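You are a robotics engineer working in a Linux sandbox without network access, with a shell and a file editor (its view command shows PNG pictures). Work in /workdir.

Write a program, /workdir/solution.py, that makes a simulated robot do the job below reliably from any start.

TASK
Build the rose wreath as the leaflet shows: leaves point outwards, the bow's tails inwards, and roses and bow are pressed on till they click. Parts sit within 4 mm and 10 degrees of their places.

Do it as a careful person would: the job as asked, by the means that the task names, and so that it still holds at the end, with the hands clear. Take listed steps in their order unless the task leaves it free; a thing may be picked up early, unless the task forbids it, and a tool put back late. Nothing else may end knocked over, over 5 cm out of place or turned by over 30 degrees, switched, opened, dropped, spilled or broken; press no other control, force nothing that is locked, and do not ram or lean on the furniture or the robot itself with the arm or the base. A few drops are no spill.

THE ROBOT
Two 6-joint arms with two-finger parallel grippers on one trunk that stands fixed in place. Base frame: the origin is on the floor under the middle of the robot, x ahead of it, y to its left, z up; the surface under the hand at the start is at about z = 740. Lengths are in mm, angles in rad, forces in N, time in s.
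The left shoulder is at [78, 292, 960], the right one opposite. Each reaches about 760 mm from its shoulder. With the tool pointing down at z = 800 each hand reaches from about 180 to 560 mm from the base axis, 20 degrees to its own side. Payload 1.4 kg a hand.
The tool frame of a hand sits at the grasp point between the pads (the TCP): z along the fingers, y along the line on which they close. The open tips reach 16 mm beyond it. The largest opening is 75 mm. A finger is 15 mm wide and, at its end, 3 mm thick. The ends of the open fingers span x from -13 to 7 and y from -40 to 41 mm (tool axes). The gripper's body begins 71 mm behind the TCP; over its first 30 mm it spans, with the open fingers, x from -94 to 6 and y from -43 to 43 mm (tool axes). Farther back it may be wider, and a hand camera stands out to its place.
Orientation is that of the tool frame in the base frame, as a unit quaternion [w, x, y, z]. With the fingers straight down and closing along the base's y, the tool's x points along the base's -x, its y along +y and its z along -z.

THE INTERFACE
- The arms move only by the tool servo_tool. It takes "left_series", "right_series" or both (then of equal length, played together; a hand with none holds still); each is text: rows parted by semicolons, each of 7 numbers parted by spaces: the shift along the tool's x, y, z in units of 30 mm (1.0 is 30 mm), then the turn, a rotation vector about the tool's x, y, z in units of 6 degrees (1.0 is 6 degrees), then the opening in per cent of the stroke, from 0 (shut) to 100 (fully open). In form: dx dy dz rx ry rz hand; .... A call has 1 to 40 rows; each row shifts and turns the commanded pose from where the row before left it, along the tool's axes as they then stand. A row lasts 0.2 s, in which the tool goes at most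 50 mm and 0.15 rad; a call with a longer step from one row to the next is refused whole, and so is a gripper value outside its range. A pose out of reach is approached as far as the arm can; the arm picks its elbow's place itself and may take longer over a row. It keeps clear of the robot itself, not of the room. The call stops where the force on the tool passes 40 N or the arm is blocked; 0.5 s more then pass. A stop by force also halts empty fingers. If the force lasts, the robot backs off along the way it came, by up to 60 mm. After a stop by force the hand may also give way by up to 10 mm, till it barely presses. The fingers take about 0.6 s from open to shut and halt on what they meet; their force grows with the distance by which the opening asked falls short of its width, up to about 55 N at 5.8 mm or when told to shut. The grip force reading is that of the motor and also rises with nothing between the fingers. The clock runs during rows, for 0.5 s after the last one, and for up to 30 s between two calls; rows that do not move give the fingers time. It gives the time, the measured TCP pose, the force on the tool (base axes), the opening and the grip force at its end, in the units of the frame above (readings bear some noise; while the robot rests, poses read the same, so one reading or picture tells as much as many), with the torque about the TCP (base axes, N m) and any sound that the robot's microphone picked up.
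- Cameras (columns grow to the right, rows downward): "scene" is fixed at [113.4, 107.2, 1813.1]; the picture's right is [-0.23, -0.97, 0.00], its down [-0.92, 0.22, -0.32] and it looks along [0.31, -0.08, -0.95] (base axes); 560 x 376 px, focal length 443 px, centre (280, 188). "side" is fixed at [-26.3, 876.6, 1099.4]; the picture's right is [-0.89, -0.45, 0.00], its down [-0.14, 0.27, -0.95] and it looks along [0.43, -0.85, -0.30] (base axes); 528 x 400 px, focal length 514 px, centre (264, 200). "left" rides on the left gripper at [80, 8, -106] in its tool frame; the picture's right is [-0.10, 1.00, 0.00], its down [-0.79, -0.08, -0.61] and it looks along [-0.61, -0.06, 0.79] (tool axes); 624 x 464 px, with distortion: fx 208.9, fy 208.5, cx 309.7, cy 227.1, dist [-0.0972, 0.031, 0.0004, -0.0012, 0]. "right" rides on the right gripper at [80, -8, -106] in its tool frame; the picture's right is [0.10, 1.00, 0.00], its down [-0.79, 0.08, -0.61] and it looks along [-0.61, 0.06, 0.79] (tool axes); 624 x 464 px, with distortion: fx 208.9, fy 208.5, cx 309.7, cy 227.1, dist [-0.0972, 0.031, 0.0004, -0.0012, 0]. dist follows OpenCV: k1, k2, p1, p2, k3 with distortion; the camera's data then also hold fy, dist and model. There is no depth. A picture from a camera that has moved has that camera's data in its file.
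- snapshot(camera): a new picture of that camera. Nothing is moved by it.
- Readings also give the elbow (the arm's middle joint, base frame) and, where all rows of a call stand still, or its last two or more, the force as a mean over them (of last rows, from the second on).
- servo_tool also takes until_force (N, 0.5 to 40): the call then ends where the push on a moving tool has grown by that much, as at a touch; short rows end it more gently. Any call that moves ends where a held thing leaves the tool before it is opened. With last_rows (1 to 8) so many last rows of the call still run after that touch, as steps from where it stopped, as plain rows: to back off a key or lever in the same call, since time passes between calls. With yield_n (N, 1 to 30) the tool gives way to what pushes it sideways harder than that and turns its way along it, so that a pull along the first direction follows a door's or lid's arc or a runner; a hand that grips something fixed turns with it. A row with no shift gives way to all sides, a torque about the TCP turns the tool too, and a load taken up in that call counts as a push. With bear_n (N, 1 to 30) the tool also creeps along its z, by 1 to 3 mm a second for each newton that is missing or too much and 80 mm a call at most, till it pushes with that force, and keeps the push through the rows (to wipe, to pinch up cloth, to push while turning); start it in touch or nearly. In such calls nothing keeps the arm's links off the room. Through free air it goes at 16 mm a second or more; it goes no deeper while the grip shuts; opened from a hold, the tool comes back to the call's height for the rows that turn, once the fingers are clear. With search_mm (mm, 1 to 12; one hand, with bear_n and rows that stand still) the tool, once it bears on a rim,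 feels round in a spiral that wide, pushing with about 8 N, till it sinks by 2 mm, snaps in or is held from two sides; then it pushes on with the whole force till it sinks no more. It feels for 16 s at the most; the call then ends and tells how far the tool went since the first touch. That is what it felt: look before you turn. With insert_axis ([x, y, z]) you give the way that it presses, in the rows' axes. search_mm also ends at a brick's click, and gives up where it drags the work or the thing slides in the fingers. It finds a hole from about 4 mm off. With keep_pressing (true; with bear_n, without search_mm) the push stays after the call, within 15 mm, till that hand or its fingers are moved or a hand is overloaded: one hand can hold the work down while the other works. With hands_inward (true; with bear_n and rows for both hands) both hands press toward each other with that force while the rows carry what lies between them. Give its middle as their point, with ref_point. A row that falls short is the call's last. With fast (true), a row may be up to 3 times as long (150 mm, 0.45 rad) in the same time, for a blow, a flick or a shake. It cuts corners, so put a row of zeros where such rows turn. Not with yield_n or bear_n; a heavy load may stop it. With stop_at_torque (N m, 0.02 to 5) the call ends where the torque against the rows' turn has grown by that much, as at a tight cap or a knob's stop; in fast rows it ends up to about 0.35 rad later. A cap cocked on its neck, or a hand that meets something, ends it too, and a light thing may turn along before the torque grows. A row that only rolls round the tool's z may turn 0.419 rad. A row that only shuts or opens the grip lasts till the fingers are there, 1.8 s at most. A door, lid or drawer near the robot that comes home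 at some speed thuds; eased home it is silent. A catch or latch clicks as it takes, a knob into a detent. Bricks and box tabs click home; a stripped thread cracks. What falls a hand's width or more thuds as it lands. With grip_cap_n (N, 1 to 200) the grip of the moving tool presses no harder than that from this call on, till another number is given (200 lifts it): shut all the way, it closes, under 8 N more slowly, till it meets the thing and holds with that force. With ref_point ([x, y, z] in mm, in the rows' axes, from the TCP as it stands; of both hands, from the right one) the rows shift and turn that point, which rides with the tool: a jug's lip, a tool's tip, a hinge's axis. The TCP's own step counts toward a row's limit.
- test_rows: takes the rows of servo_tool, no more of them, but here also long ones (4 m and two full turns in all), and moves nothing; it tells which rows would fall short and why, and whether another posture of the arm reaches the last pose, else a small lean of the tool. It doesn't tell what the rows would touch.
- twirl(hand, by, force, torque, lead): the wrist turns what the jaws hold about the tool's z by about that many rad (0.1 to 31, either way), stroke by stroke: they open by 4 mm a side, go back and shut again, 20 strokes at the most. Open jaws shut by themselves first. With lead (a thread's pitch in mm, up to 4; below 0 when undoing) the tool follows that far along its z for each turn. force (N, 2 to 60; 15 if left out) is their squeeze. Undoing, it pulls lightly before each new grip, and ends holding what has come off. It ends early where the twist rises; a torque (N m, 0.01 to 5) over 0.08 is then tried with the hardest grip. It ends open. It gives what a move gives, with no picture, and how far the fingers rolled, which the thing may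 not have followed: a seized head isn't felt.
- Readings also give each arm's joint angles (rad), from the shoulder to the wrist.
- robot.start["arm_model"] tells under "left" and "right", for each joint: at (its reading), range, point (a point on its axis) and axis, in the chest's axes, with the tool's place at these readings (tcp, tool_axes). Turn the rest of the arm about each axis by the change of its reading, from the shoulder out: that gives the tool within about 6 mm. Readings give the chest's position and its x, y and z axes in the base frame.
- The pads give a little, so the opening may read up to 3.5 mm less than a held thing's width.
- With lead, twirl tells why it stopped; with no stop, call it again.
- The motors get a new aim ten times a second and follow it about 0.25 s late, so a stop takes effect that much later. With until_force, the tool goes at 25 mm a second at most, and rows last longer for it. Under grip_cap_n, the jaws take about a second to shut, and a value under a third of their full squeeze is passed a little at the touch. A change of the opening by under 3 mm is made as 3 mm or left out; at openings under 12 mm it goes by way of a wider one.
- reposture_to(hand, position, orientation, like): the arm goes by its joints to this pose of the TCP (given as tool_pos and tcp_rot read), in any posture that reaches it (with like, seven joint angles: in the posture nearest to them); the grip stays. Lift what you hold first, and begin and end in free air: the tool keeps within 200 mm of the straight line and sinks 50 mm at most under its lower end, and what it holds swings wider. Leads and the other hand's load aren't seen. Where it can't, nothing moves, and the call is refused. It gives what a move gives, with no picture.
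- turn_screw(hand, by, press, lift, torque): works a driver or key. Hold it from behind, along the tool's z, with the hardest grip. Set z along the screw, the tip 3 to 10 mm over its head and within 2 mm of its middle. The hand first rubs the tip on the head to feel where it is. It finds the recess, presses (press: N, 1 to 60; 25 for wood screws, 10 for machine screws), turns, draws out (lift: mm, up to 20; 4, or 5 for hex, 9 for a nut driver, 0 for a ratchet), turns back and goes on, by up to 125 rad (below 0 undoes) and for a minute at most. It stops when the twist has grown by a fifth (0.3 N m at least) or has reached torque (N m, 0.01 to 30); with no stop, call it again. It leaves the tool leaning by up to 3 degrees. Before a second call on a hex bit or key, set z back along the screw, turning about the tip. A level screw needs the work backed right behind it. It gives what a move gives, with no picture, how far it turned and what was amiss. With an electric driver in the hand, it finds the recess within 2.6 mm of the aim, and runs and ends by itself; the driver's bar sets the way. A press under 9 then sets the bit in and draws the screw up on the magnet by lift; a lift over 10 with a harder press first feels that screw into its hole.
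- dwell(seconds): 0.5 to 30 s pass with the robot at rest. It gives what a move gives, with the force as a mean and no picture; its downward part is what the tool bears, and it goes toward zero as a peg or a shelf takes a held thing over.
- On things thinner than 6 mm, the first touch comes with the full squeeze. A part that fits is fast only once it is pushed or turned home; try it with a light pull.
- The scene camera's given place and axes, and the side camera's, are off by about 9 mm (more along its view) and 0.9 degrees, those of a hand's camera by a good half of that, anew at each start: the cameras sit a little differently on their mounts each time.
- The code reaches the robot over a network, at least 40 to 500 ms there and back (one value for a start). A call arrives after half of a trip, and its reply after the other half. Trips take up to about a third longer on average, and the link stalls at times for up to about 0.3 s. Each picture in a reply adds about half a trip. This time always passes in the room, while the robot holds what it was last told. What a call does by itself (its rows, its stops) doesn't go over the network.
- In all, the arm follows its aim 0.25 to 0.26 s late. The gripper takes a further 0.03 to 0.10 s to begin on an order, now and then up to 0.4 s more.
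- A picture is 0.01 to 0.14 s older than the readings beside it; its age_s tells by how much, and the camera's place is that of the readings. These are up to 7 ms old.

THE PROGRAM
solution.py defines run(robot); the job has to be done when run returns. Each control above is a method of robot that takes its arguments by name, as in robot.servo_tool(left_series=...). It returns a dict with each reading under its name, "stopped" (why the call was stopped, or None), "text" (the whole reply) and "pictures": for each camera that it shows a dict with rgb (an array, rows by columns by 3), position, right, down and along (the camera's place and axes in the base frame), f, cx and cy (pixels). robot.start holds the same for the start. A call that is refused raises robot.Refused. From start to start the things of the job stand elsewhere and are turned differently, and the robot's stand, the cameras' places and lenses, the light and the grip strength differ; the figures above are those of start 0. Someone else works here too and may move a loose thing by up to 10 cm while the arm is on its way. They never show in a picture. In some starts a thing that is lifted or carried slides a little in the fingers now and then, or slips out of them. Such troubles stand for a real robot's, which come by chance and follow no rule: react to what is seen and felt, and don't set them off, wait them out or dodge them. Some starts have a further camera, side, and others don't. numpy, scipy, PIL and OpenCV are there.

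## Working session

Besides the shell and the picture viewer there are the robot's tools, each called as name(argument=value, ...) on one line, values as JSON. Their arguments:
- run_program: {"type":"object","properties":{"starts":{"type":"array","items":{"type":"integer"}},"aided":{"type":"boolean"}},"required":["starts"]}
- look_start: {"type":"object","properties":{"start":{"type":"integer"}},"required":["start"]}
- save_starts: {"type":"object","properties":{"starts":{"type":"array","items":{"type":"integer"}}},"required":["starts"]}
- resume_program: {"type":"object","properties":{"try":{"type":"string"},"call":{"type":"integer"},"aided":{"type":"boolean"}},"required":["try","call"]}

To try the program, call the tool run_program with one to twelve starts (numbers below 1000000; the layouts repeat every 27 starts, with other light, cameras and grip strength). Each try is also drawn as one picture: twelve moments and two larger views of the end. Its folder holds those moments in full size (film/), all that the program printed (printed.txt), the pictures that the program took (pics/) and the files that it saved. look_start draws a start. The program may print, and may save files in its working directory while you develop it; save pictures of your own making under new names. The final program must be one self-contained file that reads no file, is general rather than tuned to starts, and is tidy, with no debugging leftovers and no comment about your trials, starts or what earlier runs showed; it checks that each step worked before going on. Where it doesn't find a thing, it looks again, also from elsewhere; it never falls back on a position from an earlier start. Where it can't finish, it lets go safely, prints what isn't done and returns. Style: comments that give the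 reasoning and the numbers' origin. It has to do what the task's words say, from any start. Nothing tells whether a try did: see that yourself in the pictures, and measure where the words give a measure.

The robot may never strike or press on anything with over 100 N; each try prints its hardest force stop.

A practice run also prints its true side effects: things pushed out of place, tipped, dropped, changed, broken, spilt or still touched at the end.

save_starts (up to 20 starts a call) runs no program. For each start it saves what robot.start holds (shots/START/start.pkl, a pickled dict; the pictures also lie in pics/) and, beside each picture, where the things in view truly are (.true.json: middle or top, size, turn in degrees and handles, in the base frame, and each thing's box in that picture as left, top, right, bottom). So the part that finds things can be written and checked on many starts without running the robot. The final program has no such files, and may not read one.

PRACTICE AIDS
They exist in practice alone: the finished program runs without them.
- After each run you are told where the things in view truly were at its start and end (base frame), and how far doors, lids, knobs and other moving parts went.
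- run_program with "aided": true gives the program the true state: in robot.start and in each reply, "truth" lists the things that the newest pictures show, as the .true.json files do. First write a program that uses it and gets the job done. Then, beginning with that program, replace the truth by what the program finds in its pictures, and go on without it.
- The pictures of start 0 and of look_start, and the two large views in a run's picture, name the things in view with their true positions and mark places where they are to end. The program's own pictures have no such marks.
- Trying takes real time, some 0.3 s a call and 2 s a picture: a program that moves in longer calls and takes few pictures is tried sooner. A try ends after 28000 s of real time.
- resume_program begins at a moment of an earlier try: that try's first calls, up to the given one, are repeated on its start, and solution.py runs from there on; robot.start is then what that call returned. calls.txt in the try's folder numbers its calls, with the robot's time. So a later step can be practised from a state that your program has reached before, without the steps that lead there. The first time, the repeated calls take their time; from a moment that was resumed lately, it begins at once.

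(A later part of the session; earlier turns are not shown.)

```bash
cd /workdir && cat src/k_build.py
```

```text
# ---------------------------------------------------------------- the job

def is_there(guess):
    """Whether a picture bears a guess out, by its edges or else its colours, or shows too little of it to tell."""
    return guess.share > 0.35 or guess.shown.sum() < 40 or cover(guess.shape, guess.views, guess.pivot, 0)(guess.T[None])[0] > 0.6


class Builder:
    """Always works on the leaflet's first unfinished step, one move at a time, from what is known just then."""

    def __init__(self, robot):
        self.bench = Bench(robot)
        self.wreath = Wreath(self.bench)
        self.part = self.origin = None  # the part last handled, and the tool's pose where it was picked up
        self.obstacle = None  # a part that keeps the fingers from another one
        self.mishaps = 0  # with the part that is now in the fingers
        self.step = None  # the leaflet's step that is to be checked once it is done

    def loose_parts(self):
        return [part for part in self.bench.parts if not part.seat]

    def in_the_way(self, part):
        radius = WREATH_RADIUS if self.wreath.arcs else PLACE_RADIUS
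        return part is self.obstacle or distances(part, self.wreath.frame[None, :2, 3])[0] < radius and part.setbacks < 4

    # ---- planning

    def ways(self, part):
        """All the ways to fit a part: the seat, a leaf's low side, and the poses to go through."""
        seats = [seat for seat in self.wreath.seats if seat.kind == part.kind and not seat.part]
        step = next(seats for seats in self.wreath.steps.values() if any(seat.kind == part.kind and not seat.part for seat in seats))
        places = [(seat, self.wreath.place(seat)) for seat in seats if seat in step]
        if part.kind == "looped":  # any heading will do at which the loop lies on the table
            turned = np.array([places[0][1] @ pose(rot_z(angle * DEG)) for angle in range(0, 360, 15)])
            return [(seats[0], 0, [T]) for T in turned[self.bench.ground.clears(turned, part.shape.sparse, 14, -1)]]
        if part.kind == "leaf":
            tab = pose(None, [0, 0, -TAB])
            return [(seat, side, [T @ pose(leaf_tilt(side)) @ inv(tab), T]) for seat, T in places for side in (-1, 1)]
        return [(seat, 0, [T]) for seat, T in places]

    def planner(self, part, direct):
        bench, middle = self.bench, self.wreath.frame[:3, 3]
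        heights, boards = bench.heights(part), bench.calibration.boards
        reserved = Heights(heights.top.copy(), heights.table)
        reserved.top[reserved.within(middle, PLACE_RADIUS + 6)] = TABLE + 50
        # Parts are put down on, between or just behind the boards, where nothing else is kept.
        places = grid(boards[:, 0].mean() + np.arange(-130, 231, 12), np.arange(boards[1, 1] - 110, boards[0, 1] + 110, 12))
        room = np.maximum(reserved.room(places, TABLE), reserved.room(places, BOARD_TOP))
        size = np.ptp(part.shape.sparse[:, :2], axis=0).max() / 2
        costs = np.where(room > min(size + 4, 40), ramp(room, size + 35, size) + np.linalg.norm(places - middle[:2], axis=1) / 400, np.inf)
        if part is self.obstacle:
            costs[np.linalg.norm(places - part.middle[:2], axis=1) < 100] = np.inf
        spots = []
        while len(spots) < 14 and np.isfinite(costs.min()):
            spots.append([*places[costs.argmin()], costs.min()])
            costs[np.linalg.norm(places - spots[-1][:2], axis=1) < 65] = np.inf
        ways = self.ways(part)
        return ways, Planner(bench.arms, part, np.array([way[2] for way in ways]), direct, heights, reserved, np.reshape(spots, (-1, 3)))

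    # ---- taking and leaving

    def approach(self, arm, part, T):
        """Bring the tool to a pose at a part.  A last picture on the way in corrects both poses; gives it and the tool's."""
        bench = self.bench
        bench.travel(arm, T @ pose(None, [0, 0, -APPROACH]))
        view = bench.snap(arm)
        guess = Guess(part.shape, part.T, loose(1.5, 0.015), [view.behind(bench.around(part.middle, part))])
        fit([guess], ROUGH)
        say("    before", twist(part.T, guess.T, part.middle)[:3], guess.met.round(), guess.shown.round(), "%.2f" % cover(part.shape, guess.views, part.middle, 0)(guess.T[None])[0])  #DEV
        mark(guess.views, "before", (part.kind, guess.T))  #DEV
        # If it has been found again after a miss, this picture is at fault: a leaf may show edge on, or shine.
        seen, was_missed = is_there(guess), part.missed
        part.missed = not seen and not was_missed
        if part.missed:
            raise Trouble("the %s may have been moved" % NAMES[part.kind])
        if seen:
            T, part.T = guess.T @ inv(part.T) @ T, guess.T
        arm.go(T @ pose(None, [0, 0, -APPROACH / 2]), 2.5, step=10)
        arm.go(T, 1.5, step=6)
        return view, T

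    def push(self, part, arm, T, move):
        """Shove a part with shut fingers.  The joints' friction takes a stroke off its line by up to 5 mm;
        so the stroke is first begun in the air, and then aimed against the error that shows there."""
        arm.opening = 0
        part.pushes += 1
        over = T @ pose(None, [0, 0, -APPROACH])
        self.bench.travel(arm, shifted(over, -14 * unit(move)))
        trim = arm.stroke(arm.tool, over, 0)
        _, T = self.approach(arm, part, T)
        # The tips brush the table with about 1 N, lest they pass over a blade; a board they would drag along.
        T = shifted(T, -3.5 * UP * (self.bench.ground.under(apply(T, [0, 0, 16]) + np.outer(np.linspace(0, 1, 12), move), 8) < TABLE + 1).all())
        for done in range(3):
            say("    stroke", trim * 1000, (arm.tool - T)[:3, 3] - move * done / 3)  #DEV
            trim = 0.3 * trim + 0.7 * arm.stroke(shifted(T, move * done / 3), shifted(T, move * (done + 1) / 3), trim)
            mark([self.bench.snap(arm)], "push", (part.kind, part.T))  #DEV
        part.T = shifted(part.T, move - 15 * unit(move))
        arm.go(arm.tool @ pose(None, [0, 0, -APPROACH]), step=8)

    def pick(self, arm, part, grasp, T):
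        bench, grasps = self.bench, grasps_of(part.kind)
        arm.opening = grasps.needs[grasp] / 0.75
        view, T = self.approach(arm, part, T)
        self.origin, lay = T, part.T
        miss = (inv(arm.tool) @ T)[:3, 3] * [1, 0, 1]  # the closing fingers take out the rest
        arm.grip(0)
        say("    width", arm.width, grasps.widths[grasp], (inv(T) @ arm.tool)[:3, 3], miss)  #DEV
        arm.hold = arm.anchor = shifted(inv(grasps.held[grasp].astype(float)), miss)
        arm.load, arm.grasp, self.mishaps = part, grasp, 0
        if abs(arm.width + 1 - grasps.widths[grasp]) < 5:  # the pads give a little
            if not slotted(part.shape, part.T) or self.draw_out(arm, view):
                arm.go(bench.raised(arm, arm.tool, T[2, 3] + 30), step=8)
                held = held_pose(arm, [bench.snap(arm)])
                if is_there(held):
                    arm.hold = arm.anchor = inv(arm.tool) @ held.T
                if is_there(held) or arm.width > 1.5 and not grasps.fits[grasp]:  # held by one blade, a leaf may show edge on
                    return
                arm.go(shifted(T, UP), step=6)
        part.failed.add((arm.side, grasps.grip[grasp]))
        self.release(arm)
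        part.T = lay
        raise Trouble("the %s was not gripped well" % NAMES[part.kind])

    def draw_out(self, arm, before):
        """Draw a leaf out of a slot.  It leans there as far as it can, so it is set upright first: jammed, it would lift the board."""
        leaf, boards = arm.tool @ arm.hold, self.bench.calibration.boards
        board = lying(boards[np.linalg.norm(boards[:, :2] - leaf[:2, 3], axis=1).argmin()])

        def in_place(view):
            guess = Guess(BOARD, board, loose(0.7, 0.003), [view.behind(self.bench.things())], trust=on_top)
            fit([guess], (2, 2))
            return guess.share

        for lean in (0, 0), (0, -2.5), (2.5, 0), (-2.5, 0), (0, 2.5):
            R = rot_z(heading_of(leaf)) @ rot(np.r_[lean, 0] * DEG)
            upright = pose(R, apply(leaf, -TAB / 2 * UP) + R @ (TAB / 2 * UP)) @ inv(arm.hold)
            arm.go(upright, step=2, touching=True)
            arm.go(shifted(upright, (TAB + 3) * UP), step=2, touching=True)
            shares = in_place(before), in_place(self.bench.snap(arm))
            say("    drawn out", shares)  #DEV
            if shares[1] > 0.65 * shares[0] - 0.1:
                return True
            arm.go(upright, step=2, touching=True)
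        return False

    def release(self, arm):
        part = arm.load
        part.T = arm.tool @ arm.hold
        arm.grip(max(grasps_of(part.kind).needs[arm.grasp], arm.width + 10))
        arm.load = None
        arm.go(arm.tool @ pose(None, [0, 0, -APPROACH]), step=8)

    def put_down(self, arm, T):
        self.bench.travel(arm, self.bench.raised(arm, T, T[2, 3] + 20))
        arm.go(shifted(T, 5 * UP), 2.5, step=8)
        arm.go(T, step=3, touching=True)
        self.release(arm)

    def fetch(self, kind, seats):
        """Choose a part, one that is in the way if there is any, look at it closely and pick it up."""
        wreath, parts = self.wreath, self.loose_parts()
        parts = [part for part in parts if part.kind != kind and self.in_the_way(part)] or [part for part in parts if part.kind == kind]
        if not parts:
            self.part = None
            self.bench.hunt()
            if any(part.kind == kind for part in self.loose_parts()):
                return
            raise Trouble("no %s is found" % NAMES[kind])
        # The farthest part goes first, while there are the most seats to choose from.
        part = self.part = min(parts, key=lambda part: (part is not self.obstacle, part.setbacks // 2, part is not self.part, not self.in_the_way(part),
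                                                        -np.linalg.norm(part.middle - wreath.frame[:3, 3])))
        say("FETCH", part.kind, part.middle, "tilt %.0f" % (tilt_of(part.T) / DEG))  #DEV
        near = [seat for seat in seats if seat.kind == part.kind and kind in ("plain", "leaf")
                and np.linalg.norm(apply(wreath.place(seat), part.shape.middle) - part.middle) < 40]
        views = self.bench.inspect(part, [wreath.place(seat) for seat in near])
        for seat in near:  # after a mishap it may be in its place all the same
            with contextlib.suppress(Trouble):
                if wreath.confirm(seat, part, views):
                    return wreath.fill(seat, part)
        planner = self.planner(part, part.kind == kind)[1]
        cost, arm, grasp, T = planner.plan()
        # A part easily slips from an awkward grasp, so it is rather pushed to where it can be taken well.
        hopeless = arm is None or planner.grasps.costs[grasp] >= 1.5 and (arm.side, planner.grasps.grip[grasp]) in part.failed
        if (hopeless or planner.grasps.costs[grasp] >= 4) and not slotted(part.shape, part.T) and part.pushes < 2 + hopeless * (1 + part.setbacks):
            outlook, *push = planner.push()
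            say("  push %.1f" % outlook, "instead of %.1f" % cost, *([push[0].side, apply(push[1], [0, 0, 16]), push[2], push[1][:3, 2]] if push[0] else []))  #DEV
            if outlook < (np.inf if hopeless else 11):
                return self.push(part, *push)
        if arm is None:
            near = [each for each in self.loose_parts() if each is not part and distances(each, part.middle[None, :2])[0] < 110]
            self.obstacle = min(near, key=lambda each: distances(each, part.middle[None, :2])[0] + 30 * each.setbacks, default=None)
            raise Trouble("no grasp for the %s" % NAMES[part.kind])
        say("  plan %.1f" % cost, arm.side, "grip", grasps_of(part.kind).grip[grasp], "cost %.1f" % grasps_of(part.kind).costs[grasp], "lean %.0f" % (180 - tilt_of(T) / DEG), "room %.2f" % arm.room(T), "at", part.middle)  #DEV
        self.pick(arm, part, grasp, T)

    def bring(self, arm, kind):
        """Fit the held part if it is due and can be fitted as it is held; else put it down where it can be taken better."""
        part, wreath = arm.load, self.wreath
        ways, planner = self.planner(part, part.kind == kind and self.mishaps < 2)
        cost, _, T, number = planner.deliver(arm, np.array([arm.grasp]), inv(arm.hold)[None], np.zeros(1))
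        say("  BRING %.1f" % cost, "seat", None if number is None else (ways[number][0].quarter, ways[number][1]), *([] if T is None else [T[:3, 3], "lean %.0f" % (180 - tilt_of(T) / DEG), "room %.2f" % arm.room(T)]))  #DEV
        if not np.isfinite(cost) or self.mishaps > 3:
            self.put_down(arm, shifted(self.origin, UP))
            raise Trouble("no place for the %s" % NAMES[part.kind])
        self.obstacle = None
        if number is None:
            part.setbacks += 0.5
            return self.put_down(arm, T)
        seat, side, _ = ways[number]
        if kind == "looped":
            wreath.site = T @ arm.hold
            self.put_down(arm, T)
            self.bench.inspect(part)
            if not wreath.holds(seat, part.T):
                raise Trouble("the looped arc does not lie flat in its place")
            return wreath.fill(seat, part)
        fitting = Fitting(wreath, arm, seat)
        part.failed.add((arm.side, grasps_of(kind).grip[arm.grasp]))  # only matters if it has to be taken again
        if kind == "plain":
            fitting.join_arc()
        elif kind == "leaf":
            fitting.plant_leaf(side)
        else:
            fitting.press_on(T @ arm.hold)
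        part.T = fitting.now
        wreath.fill(seat, part)
        self.release(arm)
        self.check(seat, fitting.views())

    def check(self, seat, views):
        """Make sure of a seat.  A part that is not seen in it from any side is taken again, unless it has clicked on or carries others."""
        wreath, part = self.wreath, seat.part
        if wreath.confirm(seat, part, views) or any(wreath.confirm(seat, part, self.bench.close_views(part.middle, count)) for count in (2, 3)):
            return
        if seat.kind in ("plain", "leaf") and not any(each.host is part for each in self.bench.parts):
            self.part = part
            wreath.empty(seat)
            raise Trouble("the %s does not sit in its place" % NAMES[seat.kind])
        print("In doubt: the %s on quarter %d." % (NAMES[seat.kind], seat.quarter))

    # ---- the whole

    def review(self):
        """Look the whole wreath over, since fitting one part may have disturbed another."""
        self.step = None
        for quarter, arc in self.wreath.arcs.items():
            views = self.bench.close_views(arc.middle)
            for seat in self.wreath.seats:
                if seat.quarter == quarter and seat.part and seat.kind != "looped":
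                    self.check(seat, views)

    def recover(self):
        """Open a hand that has lost its part; that part is looked for below it."""
        for arm in self.bench.arms:
            if arm.dropped and arm.load:
                part, T = arm.load, arm.tool @ arm.hold
                part.T = resting(part.shape, T[None, :3, :3], apply(T, part.shape.middle)[None, :2], self.bench.ground)[0]
                arm.load = None
                arm.grip(min(grasps_of(part.kind).needs[arm.grasp], 75))
                self.bench.inspect(part)
            arm.dropped = False

    def advance(self):
        """Make one move; tells whether there is more to do."""
        wreath = self.wreath
        self.recover()
        if self.step and self.step not in wreath.undone():
            self.review()
        if not wreath.undone():
            return False
        seats = [seat for seat in wreath.steps[wreath.undone()[0]] if not seat.part]
        holding = [arm for arm in self.bench.arms if arm.load]
        if holding:
            self.step = wreath.undone()[0] if wreath.arcs else None
            self.bring(holding[0], seats[0].kind)
        else:
            if not wreath.arcs:
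                wreath.choose_site()
            self.fetch(seats[0].kind, seats)
        return True

    def survey(self):
        self.bench.recount(self.bench.calibrate())
        for _ in range(2):
            if self.bench.missing():
                self.bench.hunt()

    def build(self):
        setbacks = 0
        while setbacks < 40 and not (self.part and self.part.setbacks > 10):
            checkpoint(self)  #DEV
            try:
                if not self.advance():
                    return
            except Trouble as trouble:
                print("Setback:", trouble)
                say("SETBACK", trouble)  #DEV
                setbacks, self.mishaps = setbacks + (1 if self.part else 10), self.mishaps + 1
                if self.part:
                    self.part.setbacks += 1

    def finish(self):
        """Let go of any part where it came from, and take both hands away."""
        for arm in self.bench.arms:
            with contextlib.suppress(Trouble):
                if arm.load:
                    self.put_down(arm, shifted(self.origin, UP))
        for arm in self.bench.arms:
            with contextlib.suppress(Trouble):
                self.bench.park(arm)
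        print("Not done: " + ", ".join(self.wreath.undone()) + "." if self.wreath.undone() else "The wreath is built.")


def run(robot):
    builder = Builder(robot)
    try:
        builder.survey()
        builder.build()
    except (Trouble, robot.Refused) as trouble:
        print("Stopped:", trouble)
    builder.finish()
```

```bash
cd /workdir && cat src/a_base.py src/b_arm.py
```

```text
import contextlib
import copy
import functools
import itertools
import re

import cv2
import numpy as np
from scipy.linalg import block_diag
from scipy.spatial.distance import cdist
from scipy.spatial.transform import Rotation

def say(*a): pass  #DEV
def mark(*a, **k): pass  #DEV
def note(*a): pass  #DEV
def checkpoint(*a): pass  #DEV
# Lengths are in mm and angles in rad; a pose is a 4x4 matrix.
DEG = np.pi / 180
UP = np.array([0.0, 0.0, 1.0])
TABLE, BOARD_TOP = 740.0, 754.0
TOOL_DOWN = np.diag([-1.0, 1.0, -1.0])  # fingers straight down, closing along the base's y


# ---------------------------------------------------------------- geometry

def rot(vector):
    return cv2.Rodrigues(np.asarray(vector, float))[0]


def rotvec(R):
    return Rotation.from_matrix(R).as_rotvec()


def rot_x(angle):
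    return rot([angle, 0, 0])


def rot_y(angle):
    return rot([0, angle, 0])


def rot_z(angle):
    return rot([0, 0, angle])


def pose(R=None, p=(0, 0, 0)):
    T = np.eye(4)
    if R is not None:
        T[:3, :3] = R
    T[:3, 3] = p
    return T


def inv(T):
    return pose(T[:3, :3].T, -T[:3, :3].T @ T[:3, 3])


def apply(T, points):
    return np.asarray(points, float) @ T[:3, :3].T + T[:3, 3]


def shifted(T, offset):
    return pose(T[:3, :3], T[:3, 3] + offset)


def unit(v):
    return v / np.maximum(np.linalg.norm(v, axis=-1, keepdims=True), 1e-9)


def wrap(angle):
    return (angle + np.pi) % (2 * np.pi) - np.pi


def gap(A, B):
    """Distance and angle between two poses."""
    return np.linalg.norm(A[:3, 3] - B[:3, 3]), np.linalg.norm(rotvec(A[:3, :3].T @ B[:3, :3]))


def nudge(T, move, pivot):
    """Turn a pose about a pivot by move[3:], then shift it by move[:3]."""
    R = rot(move[3:])
    return pose(R, pivot - R @ pivot + move[:3]) @ T


def twist(A, B, pivot):
    """The move that nudges A into B."""
    D = B @ inv(A)
    return np.r_[apply(D, pivot) - pivot, rotvec(D[:3, :3])]


def screws(axes, points, pivot):
    """The moves at a pivot that unit turns about some axes make, as columns."""
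    return np.vstack([np.cross(axes, pivot - points).T, np.transpose(axes)])


def freedoms(T, pivot):
    """The moves at a pivot that unit shifts along, and unit turns about, a frame's own axes make."""
    return np.hstack([np.vstack([T[:3, :3], np.zeros((3, 3))]), screws(T[:3, :3].T, T[:3, 3], pivot)])


def small(move):
    return pose(rot(move[3:]), move[:3])


def heading_of(T):
    return np.arctan2(T[1, 0], T[0, 0])


def tilt_of(T):
    return np.arccos(np.clip(T[..., 2, 2], -1, 1))


def between(A, B, share):
    turn = rot(rotvec(B[:3, :3] @ A[:3, :3].T) * share)
    return pose(turn @ A[:3, :3], A[:3, 3] + share * (B[:3, 3] - A[:3, 3]))


def line(A, B, step):
    """Poses from A (left out) to B, at most a step and 0.12 rad apart."""
    distance, angle = gap(A, B)
    count = int(max(distance / step, angle / 0.12)) + 1
    return np.array([between(A, B, (i + 1) / count) for i in range(count)])


class Kinematics:
    """One arm: a yaw joint, three parallel pitch joints, a sideways wrist joint and a roll."""

    JOINTS = [0, 1, 3, 4, 5, 6]  # the third of the seven readings is always zero
    SQUARE = np.array([0, 0, 1, 1, 1, 0]) * np.pi / 2  # arm straight ahead, tool straight down

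    def __init__(self, model, chest):
        self.at = np.array(model["at"])[self.JOINTS]
        self.points = np.array(model["point"])[self.JOINTS] + chest
        self.axes = unit(np.array(model["axis"])[self.JOINTS])
        self.tool = pose(Rotation.from_matrix(np.array(model["tool_axes"]).T).as_matrix(), np.array(model["tcp"]) + chest)
        self.low, self.high = np.array(model["range"])[self.JOINTS].T
        # Restate the arm in its square posture, in which the inverse has a closed form.
        tool, self.points, axes = self.chain(self.SQUARE)
        self.at, self.axes, self.tool = self.SQUARE, np.round(axes), pose(TOOL_DOWN, tool[:3, 3])
        self.signs = self.axes.sum(1)
        self.foot = self.points[0, :2]
        wrist = np.array([self.points[5, 0], self.foot[1], self.points[4, 2]])
        self.wrist_in_tool = apply(inv(self.tool), wrist)
        plane = np.c_[self.points[1:4, 0] - self.foot[0], self.points[1:4, 2]]
        self.shoulder = plane[0]
        self.links = np.array([plane[1] - plane[0], plane[2] - plane[1], [wrist[0] - self.foot[0], wrist[2]] - plane[2]])

    def chain(self, q):
        """The tool's pose, and a point on and the direction of each joint's axis."""
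        T, points, axes = np.eye(4), [], []
        for point, axis, angle in zip(self.points, self.axes, q - self.at):
            points.append(apply(T, point))
            axes.append(T[:3, :3] @ axis)
            R = rot(axis * angle)
            T = T @ pose(R, point - R @ point)
        return T @ self.tool, np.array(points), np.array(axes)

    def forward(self, q):
        return self.chain(q)[0]

    def jacobian(self, q):
        T, points, axes = self.chain(q)
        return screws(axes, points, T[:3, 3])

    def inverse(self, T):
        """Joint angles for one pose or a stack of them; where it is too short, the arm is stretched out."""
        R, p = T[..., :3, :3], T[..., :3, 3]
        wrist = p + R @ self.wrist_in_tool
        dx, dy = wrist[..., 0] - self.foot[0], wrist[..., 1] - self.foot[1]
        azimuth = np.arctan2(dy, dx)
        c, s = np.cos(azimuth)[..., None], np.sin(azimuth)[..., None]
        M = R @ TOOL_DOWN
        row_x, row_y, row_z = c * M[..., 0, :] + s * M[..., 1, :], c * M[..., 1, :] - s * M[..., 0, :], M[..., 2, :]
        lean = -np.arcsin(np.clip(row_y[..., 2], -1, 1))
        pitch = np.arctan2(row_x[..., 2], row_z[..., 2])
        roll = np.arctan2(row_y[..., 0], row_y[..., 1])
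        lengths = np.linalg.norm(self.links, axis=1)
        rests = np.arctan2(self.links[:, 0], self.links[:, 1])
        out = np.hypot(dx, dy) - lengths[2] * np.sin(rests[2] + pitch) - self.shoulder[0]
        up = wrist[..., 2] - lengths[2] * np.cos(rests[2] + pitch) - self.shoulder[1]
        bend = np.arccos(np.clip((out ** 2 + up ** 2 - lengths[0] ** 2 - lengths[1] ** 2) / (2 * lengths[0] * lengths[1]), -1, 1))
        upper = np.arctan2(out, up) - np.arctan2(lengths[1] * np.sin(bend), lengths[0] + lengths[1] * np.cos(bend))
        first, second = upper - rests[0], bend - rests[1] + rests[0]
        return np.stack([azimuth, first, second, pitch - first - second, lean, roll], -1) * self.signs + self.at

    def margin(self, q):
        """How far the joints are from their stops, and the elbow from 0.3 rad short of stretched out; at -0.1 either is used up."""
        stretched = self.at[2] - np.arctan2(*self.links[1]) + np.arctan2(*self.links[0])
        stops = np.minimum(q - self.low, self.high - q).min(-1)
        return np.minimum(np.minimum(stops, 4 * stops - 0.18), (q[..., 2] - stretched - 0.3) / 2)

    def reaches(self, q):
        return self.margin(q).min() > -0.11
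# ---------------------------------------------------------------- the arms

class Trouble(Exception):
    """A step did not work; it is begun again from a fresh look."""


class Arm:
    """One arm: where its tool truly is, and how to bring it to a place in spite of the friction in its joints."""

    BIAS = np.array([0.0, 2.0, 3.0, 0.0, 0.0, 0.0]) / 1000  # the middle of each joint's friction band, reading minus command
    STIFFNESS = np.array([80.0, 80, 80, 20, 10, 10])  # N m per rad, from the torques read while pressing
    STILL = np.array([0.7, 0.7, 1.0, 1.5, 2.0, 4.0]) / 1000  # smaller joint moves (0.3 mm at the tool) are left out
    # The errors of the readings, as usual value and spread: six numbers each for the joints' zeros, their backlash
    # and their sag per metre of lever, and for the seats of the shoulder and of the camera.
    USUAL = np.r_[np.zeros(6), -0.003, -0.002, -0.0005, -0.0005, -0.0013, -0.0008, np.zeros(18)]
    SPREAD = np.r_[[0.04] * 6, [0.0007] * 6, 1e-6, 0.02, 0.05, 0.05, 0.02, 1e-6,
                   4, 3, 4, 0.006, 0.018, 0.006, 5, 5, 6, 0.007, 0.007, 0.007]

    def __init__(self, robot, side):
        self.robot, self.side, self.sign = robot, side, 1 if side == "left" else -1
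        self.kin = Kinematics(robot.start["arm_model"][side], np.array(robot.start["chest position"]))
        self.shoulder = pose(None, [*self.kin.foot, self.kin.shoulder[1]])
        self.errors = self.USUAL.copy()
        self.slack = np.zeros(6)  # the side of its backlash on which each joint lies, -1 to 1
        self.opening = 100.0
        self.load = self.grasp = None  # the part in the fingers, and the grasp's number
        self.hold = self.anchor = None  # its pose in the tool frame: as last seen, and as it was last known from all sides
        self.dropped = self.clicked = False
        self.parking = pose(rot_z(0.9 * self.sign) @ TOOL_DOWN, [200, 520 * self.sign, 930])  # out of the scene camera's way
        self.q = None
        self.take(robot.start)
        self.command = self.read
        self.mount = inv(self.read) @ camera_pose(robot.start["pictures"][side])

    # ---- where it is

    def take(self, reply):
        self.reply = reply
        w, x, y, z = reply[self.side + "_tcp_rot"]
        self.note(pose(Rotation.from_quat([x, y, z, w]).as_matrix(), reply[self.side + "_tool_pos"]))
        self.width = reply[self.side + "_width"]
        self.force = np.array(reply.get(self.side + "_mean force", reply[self.side + "_ft_force"]))  #DEV
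        self.clicked |= bool(re.search("snap|click", str(reply.get("heard"))))

    def note(self, read):
        q = self.kin.inverse(read)
        if self.q is not None:
            self.slack = np.clip(self.slack + (q - self.q) / 0.004, -1, 1)
        self.read, self.q = read, q

    def seat(self):
        return self.shoulder @ small(self.errors[18:24]) @ inv(self.shoulder)

    def bends(self, q, slack):
        """What each of the joints' 18 errors is multiplied by."""
        return np.array([np.ones(6), slack, self.kin.jacobian(q)[2] / 1000])

    def bend(self, q, slack):
        return (self.bends(q, slack) * self.errors[:18].reshape(3, 6)).sum(0)

    @property
    def tool(self):
        return self.seat() @ self.kin.forward(self.q + self.bend(self.q, self.slack))

    @property
    def eye(self):
        """The camera in the tool frame."""
        return self.mount @ small(self.errors[24:])

    def camera(self, q, slack):
        """The camera's true pose at these readings, and its move for a unit of each error."""
        bends, seat = self.bends(q, slack), self.seat()
        tool, points, axes = self.kin.chain(q + (bends * self.errors[:18].reshape(3, 6)).sum(0))
        T = seat @ tool @ self.eye
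        joints = screws(axes @ seat[:3, :3].T, apply(seat, points), T[:3, 3])
        return T, np.hstack([*(joints * bends[:, None]), freedoms(self.shoulder, T[:3, 3]), freedoms(T, T[:3, 3])])

    def posture(self, T):
        """Readings at which the tool truly has this pose (or these poses), without the backlash."""
        q = self.kin.inverse(inv(self.seat()) @ T)
        return q - self.bend(np.reshape(q, (-1, 6))[-1], np.zeros(6))

    def room(self, T):
        return self.kin.margin(self.posture(T))

    # ---- moving

    def band(self, q):
        """A joint only starts once its command leads by enough to break its friction, so it rests within a band round the command.

        These are the half widths, from steps to and fro; they grow with the weight that the shoulder and the wrist bear."""
        angles = (q - self.kin.at) * self.kin.signs
        upper, pitch, side = np.abs(np.sin([angles[1], angles[1:4].sum(), angles[4]]))
        return np.array([7, 16 + 14 * upper, 15, 11 + 9.5 * pitch, 11 + 8 * side, 10.5]) / 1000

    def send(self, poses, lag=50.0):
        """Play commanded poses, cut into rows within the limits of 50 mm and 0.15 rad; the tool may stay behind by lag."""
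        rows = [self.command]
        for T in poses:
            start = rows[-1]
            distance, angle = gap(start, T)
            count = int(max(distance / 48, angle / 0.145)) + 1
            rows += [between(start, T, (i + 1) / count) for i in range(count)]
        for begin in range(1, len(rows), 40):
            series = []
            for T in rows[begin:begin + 40]:
                step = inv(self.command) @ T
                move = np.r_[step[:3, 3].round(1), rotvec(step[:3, :3]).round(3)]  # the robot keeps no finer steps
                series.append(" ".join(f"{x:.6f}" for x in [*move[:3] / 30, *move[3:] / (6 * DEG), self.opening]))
                self.command = self.command @ small(move)
            self.take(self.robot.servo_tool(**{self.side + "_series": "; ".join(series)}))
            if self.reply["stopped"]:
                self.stopped(rows[begin - 1:])
            if max(np.multiply(gap(self.read, self.command), [1, 300])) > lag:
                self.command = self.read
                raise Trouble("the %s arm fell short" % self.side)

    def stopped(self, rows):
        """After a stop the command is the measured pose, or lies on that row's line as far along as the tool got."""
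        why, self.command = self.reply["stopped"], self.read
        told = re.search(r"row (\d+)", why)
        if told and "measured" not in why:
            start, end = rows[min(int(told[1]), len(rows) - 1) - 1:][:2]
            way = unit(end[:3, 3] - start[:3, 3])
            self.command = shifted(start, way * ((self.read - start)[:3, 3] @ way))
        self.dropped |= "left the tool" in why
        raise Trouble(why)

    def follow(self, path, lead=1.0, rest=2, touching=False, trim=0.0):
        """Run through postures, each joint's command leading by its friction band, and by a trim if one is given."""
        if not self.kin.reaches(path[-1]):
            raise Trouble("a place is out of the %s arm's reach" % self.side)
        before, band = self.q, self.band(path[-1])
        held = np.clip(self.kin.inverse(self.command) - self.q + self.BIAS, -0.6 * band, 0.6 * band)
        poses, way, run = [], np.zeros(6), np.zeros(6)
        for q in path:
            moves = np.abs(q - before) > self.STILL
            turned = moves & (np.sign(q - before) != way)
            way = np.where(moves, np.sign(q - before), way)
            run = np.where(turned, 0, run) + np.where(moves, np.abs(q - before), 0)
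            before = np.where(moves, q, before)
            poses.append(self.kin.forward(before - self.BIAS + np.where(way == 0, held, lead * way * band + trim)))
        self.send(poses + poses[-1:] * rest)
        # The command is not reported.  A joint that has run rests at the edge of its band, which shows it.
        aim = self.kin.inverse(self.command)
        miss = self.q - self.BIAS + way * band - aim
        self.command = self.kin.forward(aim + np.where(run > 0.03, np.where(np.abs(miss) > 0.015, 0.7, 0.25) * miss, 0) * (not touching))

    def go(self, T, within=None, step=40.0, touching=False, done=None):
        """Move along a straight line; with a tolerance, stop a little short and then settle."""
        if within is None or not self.near(T, 4):
            path = self.posture(line(self.tool, T, step))
            self.follow(path - self.errors[6:12] * np.sign(path[-1] - self.q), 1.0 if within is None else 0.85, touching=touching)
        if within is not None:
            self.settle(T, within, done or (lambda: self.near(T, within)))

    def near(self, T, within):
        distance, angle = gap(self.tool, T)
        return max(distance, 70 * angle) < within

    def settle(self, T, within, done):
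        """Nudge each joint's command till the tool is near enough; a joint that must turn back first crosses its band."""
        goal, moved, band = self.posture(T), np.ones(6, bool), self.band(self.q)
        for _ in range(10):
            if done() or not self.kin.reaches(goal):
                break
            miss = goal - self.q - self.errors[6:12] * self.slack
            if _ > 5: say("      settle", (miss * 1000).round(), ((self.kin.inverse(self.command) - self.q + self.BIAS) * 1000).round(), self.force)  #DEV
            lead = self.kin.inverse(self.command) - self.q + self.BIAS
            way, before = np.sign(miss), self.q
            pushed = np.maximum(way * lead + np.abs(miss) * 0.8 + np.where(moved, 0, 0.12 * band), 0.6 * band + 0.6 * np.abs(miss))
            wanted = np.abs(miss) > self.STILL * within * 1.2
            lead = np.where(wanted, way * np.minimum(pushed, 1.7 * band + np.abs(miss)), np.clip(lead, -0.6 * band, 0.6 * band))
            aim = self.kin.forward(self.q - self.BIAS + lead)
            self.send([between(self.command, aim, 0.7)] + [aim] * 3)
            moved = ~wanted | (way * (self.q - before) > 0.3 * np.abs(miss))

    def stroke(self, A, B, trim):
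        """Move slowly from one pose to another; gives the trim that would have ended it exactly there."""
        path = self.posture(line(A, B, 3))
        self.follow(path, touching=True, trim=trim)
        return trim + path[-1] - self.q

    def swoop(self, point):
        """How a point in the hand moves for a turn of the shoulder that takes it down."""
        _, joints, axes = self.kin.chain(self.q)
        return np.cross(axes[1], point - joints[1])

    def sink(self, point, depth):
        """Lower a point in the hand by the shoulder alone, till it is so much deeper or is held up.

        The way is slanted, but true to 0.3 mm; if all joints take part, their friction bends it by 1 to 3 mm."""
        rest, band, lever = self.q, self.band(self.q)[1], -self.swoop(point)[2]
        own, sunk, lead = apply(inv(self.tool), point), 0.0, 0.8 * band
        while sunk < depth - 0.7 and lead < 1.7 * band + depth / lever:
            step, before = min(depth - sunk, 4.0), sunk
            lead += step / lever
            aim = self.kin.forward(rest - self.BIAS + lead * np.eye(6)[1])
            self.send([between(self.command, aim, 0.7)] + [aim] * 3)
            sunk = (point - apply(self.tool, own))[2]
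            say("      sink %.1f lead %.0f" % (sunk, lead * 1000), self.force)  #DEV
            if before > 1.2 and sunk - before < 0.25 * step:
                break

    def swing(self, T):
        """Move with all joints turning evenly, which never leaves their ranges."""
        goal = self.posture(T)
        count = int(np.abs((goal - self.q) * [1, 1, 1, 0.8, 0.6, 0.6]).max() / 0.07) + 1
        self.follow(np.linspace(self.q, goal, count + 1)[1:])

    def grip(self, width):
        self.opening = np.clip(width / 0.75, 0, 100)
        self.send([self.command] * 5, np.inf)

    def strain(self, point, force):
        """How far each joint's command has to lie past its place for the hand to push on a point with a force."""
        read, joints, axes = self.kin.chain(self.q)
        return force @ screws(axes, joints, apply(read @ inv(self.tool), point))[:3] / 1000 / self.STIFFNESS

    def press(self, point, forces):
        """Push a point of the held part straight down, harder and harder, till it clicks; strained so, the wrist does not tilt."""
        rest, strain = self.q, self.strain(point, -UP)
        with contextlib.suppress(Trouble):  # so far from its command, the arm may be stopped as blocked
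            for force in forces:
                if not self.clicked:
                    self.send([self.kin.forward(rest + force * strain)] * 5, np.inf)
                    say('      press', force, self.force.round(1), ((self.q - rest) * 1000).round(), self.reply.get("heard"))  #DEV
        self.send([self.kin.forward(rest)] * 4)
```

```bash
cd /workdir && cat src/h_bench.py src/f_space.py
```

```text
# ---------------------------------------------------------------- the bench: moving about and looking

class Part:
    """One of the sixteen parts; once it sits on an arc, its pose follows that arc's."""

    def __init__(self, kind, T):
        self.kind, self.shape, self.host, self.local = kind, SHAPES[kind], None, T
        self.seat, self.setbacks, self.pushes = None, 0, 0
        self.failed = set()  # the arms and grips with which it could not be fitted
        self.missed = False  # whether the last picture on the way to it failed to show it

    @property
    def T(self):
        return self.local if self.host is None else self.host.T @ self.local

    @T.setter
    def T(self, T):
        self.local = T if self.host is None else inv(self.host.T) @ T

    @property
    def middle(self):
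        return apply(self.T, self.shape.middle)


class Bench:
    """Both arms, and what is known of the table and the things on it."""

    def __init__(self, robot):
        self.robot = robot
        self.arms = [Arm(robot, "left"), Arm(robot, "right")]
        self.parts, self.ground, self.calibration, self.scene_pose = [], Heights(), None, None
        self.tints = {}  # for each camera, the colours of the table and of the boards

    def other(self, arm):
        return self.arms[arm is self.arms[0]]

    def nearest_arm(self, point):
        return min(self.arms, key=lambda arm: np.linalg.norm(arm.kin.foot - point[:2]))

    def things(self, *skipped):
        skipped += tuple(arm.load for arm in self.arms)
        return [(part.shape, part.T) for part in self.parts if part not in skipped]

    def around(self, point, *skipped, radius=190):
        return [(shape, T) for shape, T in self.things(*skipped) if np.linalg.norm(apply(T, shape.middle) - point) < radius]

    def heights(self, *skipped):
        return self.ground.including(self.things(*skipped))

    def airspace(self):
        """The heights for moving about: a part, 33 mm high, may lie anywhere, since things get moved unseen."""
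        return Heights(np.maximum(self.heights().top, np.minimum(self.ground.top, BOARD_TOP) + 33))

    # ---- moving

    def route(self, arm, goal, heights, balls=None):
        """The lowest free way to a pose: up, across with the joints turning evenly, and down."""
        start, seat, width = arm.tool, arm.seat(), max(arm.width, arm.opening * 0.75)
        least = min(-0.04, arm.room(start) - 0.01, arm.room(goal) - 0.01)
        low, high = sorted((start[2, 3], goal[2, 3]))
        for level in (low, high, *(high + rise for rise in (12, 25, 40, 60, 90, 130, 190))):
            first, last = (self.raised(arm, T, level) for T in (start, goal))
            ends = arm.kin.inverse(inv(seat) @ np.array([first, last]))
            if not arm.kin.reaches(ends[1]):
                continue
            count = int(np.abs((ends[1] - ends[0]) * [1, 1, 1, 0.8, 0.6, 0.6]).max() / 0.04) + 1
            swept = np.array([seat @ arm.kin.forward(q) for q in np.linspace(*ends, 2 * (count // 2) + 3)])
            even = swept.copy()
            even[:, 2, 3] = np.linspace(first[2, 3], last[2, 3], len(even))
            for across in (even, swept):
                # The tool strays by about a centimetre on the move; the ends may lie closer than that beside something tall.
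                free = heights.free(across, width, 12, 7)
                if level > high + 30:
                    close = np.linalg.norm(across[:, None, :3, 3] - across[[0, -1], :3, 3], axis=2).min(1) < 40
                    free[close] = heights.free(across[close], width, -4, 7)
                if arm.room(across).min() > least and free.all() and (not arm.load or heights.clears(across @ arm.hold, arm.load.shape.sparse, 14, 8).all()):
                    legs = [(start, first, line(start, first, 25)), (first, last, across[2::2]), (last, goal, line(last, goal, 25))]
                    legs = [arm.posture(leg) for A, B, leg in legs if gap(A, B)[0] + 100 * gap(A, B)[1] > 1]
                    berth = balls and min(30, apart(arm_balls(arm, arm.q), balls) - 12)
                    if not balls or all(apart(arm_balls(arm, q), balls) > berth for leg in legs for q in leg):
                        return legs
        return None

    def raised(self, arm, T, level):
        """A pose lifted to a level; an arm that is nearly stretched out draws in as it rises."""
        rise, inward = max(0, level - T[2, 3]), unit(np.r_[arm.kin.foot - T[:2, 3], 0])
        options = np.array([shifted(T, rise * (UP + share * inward)) for share in (0, 0.25, 0.5, 0.8)])
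        return options[np.minimum(arm.room(options), min(0, arm.room(T) - 0.01)).argmax()]

    def back_off(self, arm, heights, balls):
        """Rise out of a tight place, away from the other arm."""
        options = [line(arm.tool, shifted(arm.tool, 45.0 * way), 15) for way in grid([-2, -1, 0, 1, 2], [-2, -1, 0, 1, 2], [1, 2])]
        gaps = [min(apart(arm_balls(arm, q), balls) for q in arm.posture(path[2::2]))
                if arm.room(path[-1]) > 0 and heights.free(path[2:], arm.width).all() else -np.inf for path in options]
        if max(gaps) > min(30, apart(arm_balls(arm, arm.q), balls)):
            arm.go(options[np.argmax(gaps)][-1], step=20)

    def travel(self, arm, goal):
        """Bring an arm to a pose; the other one first makes way, unless it holds a part."""
        other, heights = self.other(arm), self.airspace()
        if not other.load and goal is not arm.parking:
            with contextlib.suppress(Trouble):
                self.park(other)
        balls = arm_balls(other, other.q)
        legs = self.route(arm, goal, heights, balls)
        if legs is None:
            self.back_off(arm, heights, balls)
            legs = self.route(arm, goal, heights, balls)
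        if legs is None:
            raise Trouble("no free way for the %s arm" % arm.side)
        for leg in legs:
            arm.follow(leg, rest=1)

    def park(self, arm):
        other = self.other(arm)
        if gap(arm.tool, arm.parking)[0] > 40:
            if not other.load and self.route(arm, arm.parking, self.airspace(), arm_balls(other, other.q)) is None:
                self.travel(other, other.parking)
            self.travel(arm, arm.parking)

    # ---- looking

    def snap(self, arm, learn=False):
        """A picture by a hand's camera; the boards' edges in it can refine the calibration."""
        reply = self.robot.snapshot(camera=arm.side)
        picture = reply["pictures"][arm.side]
        arm.note(camera_pose(picture) @ inv(arm.mount))
        view = View(picture, arm.camera(arm.q, arm.slack)[0], *self.tints.get(arm.side, ()))
        view.arm, view.q, view.slack, view.width = arm, arm.q, arm.slack, arm.width
        view = view.behind([(hand_shape(round(each.width)), each.tool) for each in self.arms])
        if learn:
            self.calibration.measure(view.behind(self.things()))
            self.calibration.solve(1)
            view.T = arm.camera(arm.q, arm.slack)[0]
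        note(self, view, reply)  #DEV
        return view

    def overview(self):
        """A picture by the scene camera, with both arms out of its way."""
        for arm in self.arms:
            self.park(arm)
        return View(self.robot.snapshot(camera="scene")["pictures"]["scene"], self.scene_pose, *self.tints.get("scene", ()))

    def viewpoints(self, arm, targets, distances, wish, heights):
        """Free poses from which the camera sees some points, the best first; wish gives the cost of each direction to look from."""
        target, other, sightlines = targets.mean(0), self.other(arm), self.heights()
        R = leaning(arm, target, grid(np.arange(-0.5, 1.3, 0.2), np.arange(-0.9, 0.91, 0.3), np.arange(-1.8, 1.9, 0.36)))
        # The fingers hide the lower half of the picture; these directions lie in the upper one.
        sights = [distance * unit(np.array([a, b, 1.0])) for distance in distances for a in (-0.3, -0.12) for b in (-0.5, 0, 0.5)]
        T = np.concatenate([stack(R, target - R @ (arm.eye[:3, 3] + sight)) for sight in sights])
        T = T[arm.room(T) > 0.06]
        T = T[heights.free(T, 75, 20, 12)]
        if not len(T):
            return
        eyes, postures = (T @ arm.eye)[:, :3, 3], arm.posture(T)
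        rays = targets[:, None] + (eyes[:, None] - targets)[:, :, None] * np.linspace(0.2, 1, 12)[:, None]
        blocked = rays[..., 2] < sightlines.under(rays, 4)
        balls = arm_balls(other, other.q)
        if other.load:  # the balls are made smaller, as what they hold has gaps
            blocked |= (np.linalg.norm(rays[..., None, :] - balls[0][1:], axis=-1) < 0.75 * balls[1][1:]).any(-1)
        hidden = blocked.any(2).mean(1)
        costs = wish(unit(eyes - target)) + np.linalg.norm(eyes - target, axis=1) / 250 + 0.08 * np.abs(postures - arm.q).max(1) + 4 * hidden
        for i in np.argsort(costs):
            # A hand that is watched still has to sink and lean, hence the wide berth.
            if hidden[i] < 0.65 and (not other.load or apart(arm_balls(arm, postures[i]), balls) > 45):
                self.last = costs[i], hidden[i], np.linalg.norm(eyes[i] - target), unit(eyes[i] - target)  #DEV
                yield T[i]

    def stand(self, targets, wish, arms, distances=(165, 215, 290)):
        """Bring the first of some arms that can see some points to its viewpoint, and give that arm."""
        heights = self.airspace()
        for arm in arms:
            other = self.other(arm)
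            for T in itertools.islice(self.viewpoints(arm, np.reshape(targets, (-1, 3)), distances, wish, heights), 0, 24, 4):
                if self.route(arm, T, heights, other.load and arm_balls(other, other.q)) is not None:
                    self.travel(arm, T)
                    return arm
        raise Trouble("no viewpoint")

    def close_views(self, point, count=2):
        """Pictures of a point from steeply above, and then from other sides."""
        arm, views = self.nearest_arm(point), []
        for _ in range(count):
            had = unit(np.reshape([view.T[:3, 3] - point for view in views], (-1, 3)))
            wish = lambda ways: 3 * np.maximum(ways @ had.T - 0.6, 0).sum(1) + np.abs(ways[:, 2] - (0.65 if views else 0.9)) * (1 if views else 3)
            views.append(self.snap(self.stand(point, wish, [arm, self.other(arm)]), learn=True))
        return views

    # ---- getting to know the table

    def calibrate(self):
        """Find the two boards from above, learn the arms' errors from pictures of them, and map the table."""
        for arm in self.arms:
            arm.swing(arm.parking)
        scene, turns = self.overview(), np.arange(-24, 25, 2) * DEG
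        first = find_board(scene, (280, -560), (620, 680), turns)[1]
        sides = ((-620, first[1] - 380), (first[1] + 380, 740))  # the gap between the boards is wider than the wreath
        second = max((find_board(scene, (280, low), (620, high), turns) for low, high in sides if low < high), key=lambda found: found[0])[1]
        boards = sorted((first, second), key=lambda place: -place[1])
        self.calibration, views = Calibration(self.arms, boards), []
        for arm, own in zip(self.arms, boards):
            for between_boards, distance, roll, out, side in Calibration.POSTURES:
                target = np.r_[np.mean(boards, 0)[:2] if between_boards else own[:2], TABLE]
                R = leaning(arm, target, grid(out + np.arange(0, 0.8, 0.1), [side * arm.sign], [roll * arm.sign]))
                T = stack(R, target - R @ (arm.eye[:3, 3] + distance * np.array([-0.2, 0, 0.98])))
                for reachable in T[arm.room(T) > 0.1][:1]:
                    arm.swing(reachable)
                    views.append(self.snap(arm))
            arm.swing(arm.parking)
            views.append(self.snap(arm))
        self.calibration.start(views)
        boards = self.calibration.boards
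        guesses = [Guess(BOARD, lying(place), loose(1e-3, 1e-5), [scene], trust=on_top) for place in boards]
        fit(guesses, (12, 8, 5, 3, 2, 2), [loose(12, 0.016)])
        scene.T = self.scene_pose = guesses[0].views[0].T
        points = np.vstack([apply(lying(place, BOARD_TOP), at_height(grid(*[np.arange(-100, 101, 8)] * 2), 0)) for place in boards])
        for name, own in (("scene", [scene]), *((arm.side, [view for view in views if view.arm is arm]) for arm in self.arms)):
            board = np.median(np.concatenate([view.board_tints(points) for view in own]))
            self.tints[name] = np.median([view.wood for view in own], 0), board
            for view in own:
                view.board = board
        self.ground = map_table([scene] + views, boards)
        for arm in self.arms:  # no picture shows the table under a parked hand, but there is room, as the hand is there
            under = self.ground.within(arm.parking[:3, 3], 200)
            self.ground.top[under] = np.minimum(self.ground.top, np.maximum(Heights().top, arm.parking[2, 3] - 60))[under]
        return [scene] + views

    def missing(self):
        return [kind for kind, count in STOCK.items() for _ in range(count - sum(part.kind == kind for part in self.parts))]

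    def recount(self, views):
        """Find missing parts in some pictures; whatever is doubtful in them gets a closer look."""
        find_parts(views, self.ground, self.things, self.missing, self.close_views, lambda kind, T: self.parts.append(Part(kind, T)))

    def hunt(self):
        """Look all over the table for missing parts."""
        views, boards = [self.overview()], self.calibration.boards
        for y in np.linspace(boards[0, 1] + 130, boards[1, 1] - 190, 4):
            for x in boards[:, 0].mean() + np.array([-130, 170]):
                point = np.array([x, y, BOARD_TOP]) + np.r_[np.random.uniform(-30, 30, 2), 0]
                with contextlib.suppress(Trouble):
                    views.append(self.snap(self.stand(point, lambda ways: 3 - 3 * ways[:, 2], [self.nearest_arm(point)], (270, 330)), learn=True))
        self.recount(views)

    def inspect(self, part, hints=()):
        """Measure a loose part's pose from near by, and give the pictures; if it is not there any more, look for it."""
        views = self.close_views(part.middle)
        for last in (False, True):
            near = [view.behind(self.around(part.middle, part)) for view in views]
            quality, _, T = search([part.kind], part.middle, 25 if last else 12, near, self.heights(part), [part.T, *hints])
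            mark(views, "look %.2f" % quality, (part.kind, T))  #DEV
            if quality > (FOUND if last else SURE):
                part.T = T
                return views
            if not last:
                views += self.close_views(part.middle, 3)[1:]
        self.parts.remove(part)
        self.recount(views)
        raise Trouble("the %s is not where it was" % NAMES[part.kind])
# ---------------------------------------------------------------- room to move

def stack(R, p):
    """Poses from stacks of rotations and places."""
    T = np.zeros(np.broadcast_shapes(np.shape(R)[:-2], np.shape(p)[:-1]) + (4, 4))
    T[..., :3, :3], T[..., :3, 3], T[..., 3, 3] = R, p, 1
    return T


def spread_out(T, points):
    """The same points carried by each pose of a stack."""
    return points.astype(np.float32) @ T[:, :3, :3].transpose(0, 2, 1).astype(np.float32) + T[:, None, :3, 3].astype(np.float32)


def grid(*axes):
    return np.stack(np.meshgrid(*axes, indexing="ij"), -1).reshape(-1, len(axes))


def batches(items, size):
    return np.array_split(items, len(items) // size + 1)


def finger_back(z):
    """The tool's x at a finger's sloping back; its straight front is at 7 and its end at z = 16."""
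    return np.interp(z, [-64, -45, -20, 4, 16], [-94.5, -56.5, -34.5, -13.5, -7])


def finger_points(depths, spacing):
    """Points on both faces of both fingers of a shut gripper."""
    return np.array([[x, side * y, z] for z in depths for side in (-1, 1)
                     for x in np.linspace(finger_back(z), 7, int((7 - finger_back(z)) / spacing) + 2)
                     for y in (0.01, np.interp(z, [-64, -45, -20, 4, 16], [24, 21, 8, 4.5, 3]))])


TIPS = finger_points((16, 12, 7, 1, -5, -11), 5)
PLATES = finger_points((-21, -33, -45, -55, -64), 14)
BODY = np.vstack([grid(np.linspace(-94, 6, 8), np.linspace(-45, 45, 7), [-72]),  # the rail
                  *(circle(radius, z, 14, (-44, 0)) for radius, z in ((45, -95), (32, -115), (50, -138), (62, -160), (62, -195))),
                  grid(np.linspace(0, 70, 6), [0], [-111]),  # the camera's rod, and its cube of 24 mm
                  grid([-12, 12], [-20, 0, 20], [-12, 12]) @ rot_y(-0.66).T + [87.3, 0, -115.5]])
WRIST = np.array([-44.0, 0, -166])  # a motor stands out from here, away from the robot
# Balls that hold a hand, for keeping the two arms apart: x, y, z and radius.
BALLS = np.array([[0, 0, 0, 42], [-25, 0, -42, 62], [-44, 0, -85, 70], [*WRIST, 70], [35, 0, -111, 25], [87, 0, -115, 28]])


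def arm_balls(arm, q):
    tool, joints, axes = arm.kin.chain(q)
    joints[1:4] -= np.outer((joints[1:4] - joints[0]) @ axes[1], axes[1])
    across = np.cross(UP, unit(joints[3] - joints[0]))
    over = unit(np.cross(joints[3] - joints[2], across))  # the forearm runs above the line of its joints
    motor = apply(tool, WRIST) + 65 * unit(np.cross(tool[:3, 2], across))
    links = np.vstack([np.linspace(joints[1], joints[2], 5), np.linspace(joints[2], joints[3], 6) + 25 * over, joints[3], motor])
    return np.vstack([apply(tool, BALLS[:, :3]), links]), np.r_[BALLS[:, 3], np.full(len(links), 52)]


def apart(first, second):
    """The gap between two sets of balls."""
    return (np.linalg.norm(first[0][:, None] - second[0], axis=2) - first[1][:, None] - second[1]).min()


class Heights:
    """The height of whatever stands on each spot of the table."""

    CELL, CORNER, SIZE = 2.0, np.array([60.0, -820.0]), np.array([450, 820])

    def __init__(self, top=None, table=None):
        if top is None:
            top = np.full(self.SIZE, TABLE, np.float32)
            top[:54] = 888  # the arms keep clear of the robot's own bar, which test_rows shows to end at x = 168
        self.top, self.table = top, table  # the second tells which spots belong to the work space on the table
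        self.grown = {}

    def cells(self, points):
        return tuple(np.clip(((points[..., i] - self.CORNER[i]) / self.CELL + 0.5).astype(int), 0, self.SIZE[i] - 1) for i in (0, 1))

    def within(self, point, radius):
        return np.linalg.norm(np.moveaxis(np.indices(self.SIZE), 0, 2) * self.CELL + self.CORNER - point[:2], axis=2) < radius

    def including(self, things):
        top = self.top.copy()
        for shape, T in things:
            points = apply(T, shape.surface)
            np.maximum.at(top, self.cells(points), points[:, 2])
        return Heights(np.maximum(top, cv2.medianBlur(top, 3)), self.table)

    def under(self, points, radius=0):
        """The greatest height within a radius of each point."""
        size = 2 * max(round(radius / self.CELL), 0) + 1
        if size not in self.grown:
            self.grown[size] = cv2.dilate(self.top, cv2.getStructuringElement(cv2.MORPH_ELLIPSE, (size, size)))
        return self.grown[size][self.cells(points)]

    def room(self, places, level):
        """How far from each place the top stays at a level."""
        flat = (np.abs(self.top - level) < 1) & self.table
        return self.CELL * cv2.distanceTransform(flat.astype(np.uint8), cv2.DIST_L2, 5)[self.cells(places)]

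    def clears(self, T, points, beside, above, widths=None):
        """For each pose, whether these points keep their distances; widths opens points on the fingers."""
        world = spread_out(T, points)
        if widths is not None:
            world += np.sign(points[:, 1:2]).astype(np.float32) * (T[:, None, :3, 1] * np.reshape(widths, (-1, 1, 1)) / 2).astype(np.float32)
        return (world[..., 2] - self.under(world, beside)).min(1, initial=np.inf) > above

    def free(self, T, widths, beside=0, above=0):
        """For each tool pose, whether the hand touches nothing; the distances add to the least ones."""
        motor = spread_out(T, WRIST[None])[:, 0] + 60 * unit([1, 0, 0] - T[:, :3, 2] * T[:, :1, 2])
        widths, free = np.broadcast_to(widths, len(T)), motor[:, 2] - self.under(motor, 56) > 45
        for points, side, top, opens in ((TIPS, 2, 1, True), (BODY, 8, 4, False), (PLATES, 8, 3, True)):
            free[free] = self.clears(T[free], points, side + beside, top + above, widths[free] if opens else None)
        return free
```

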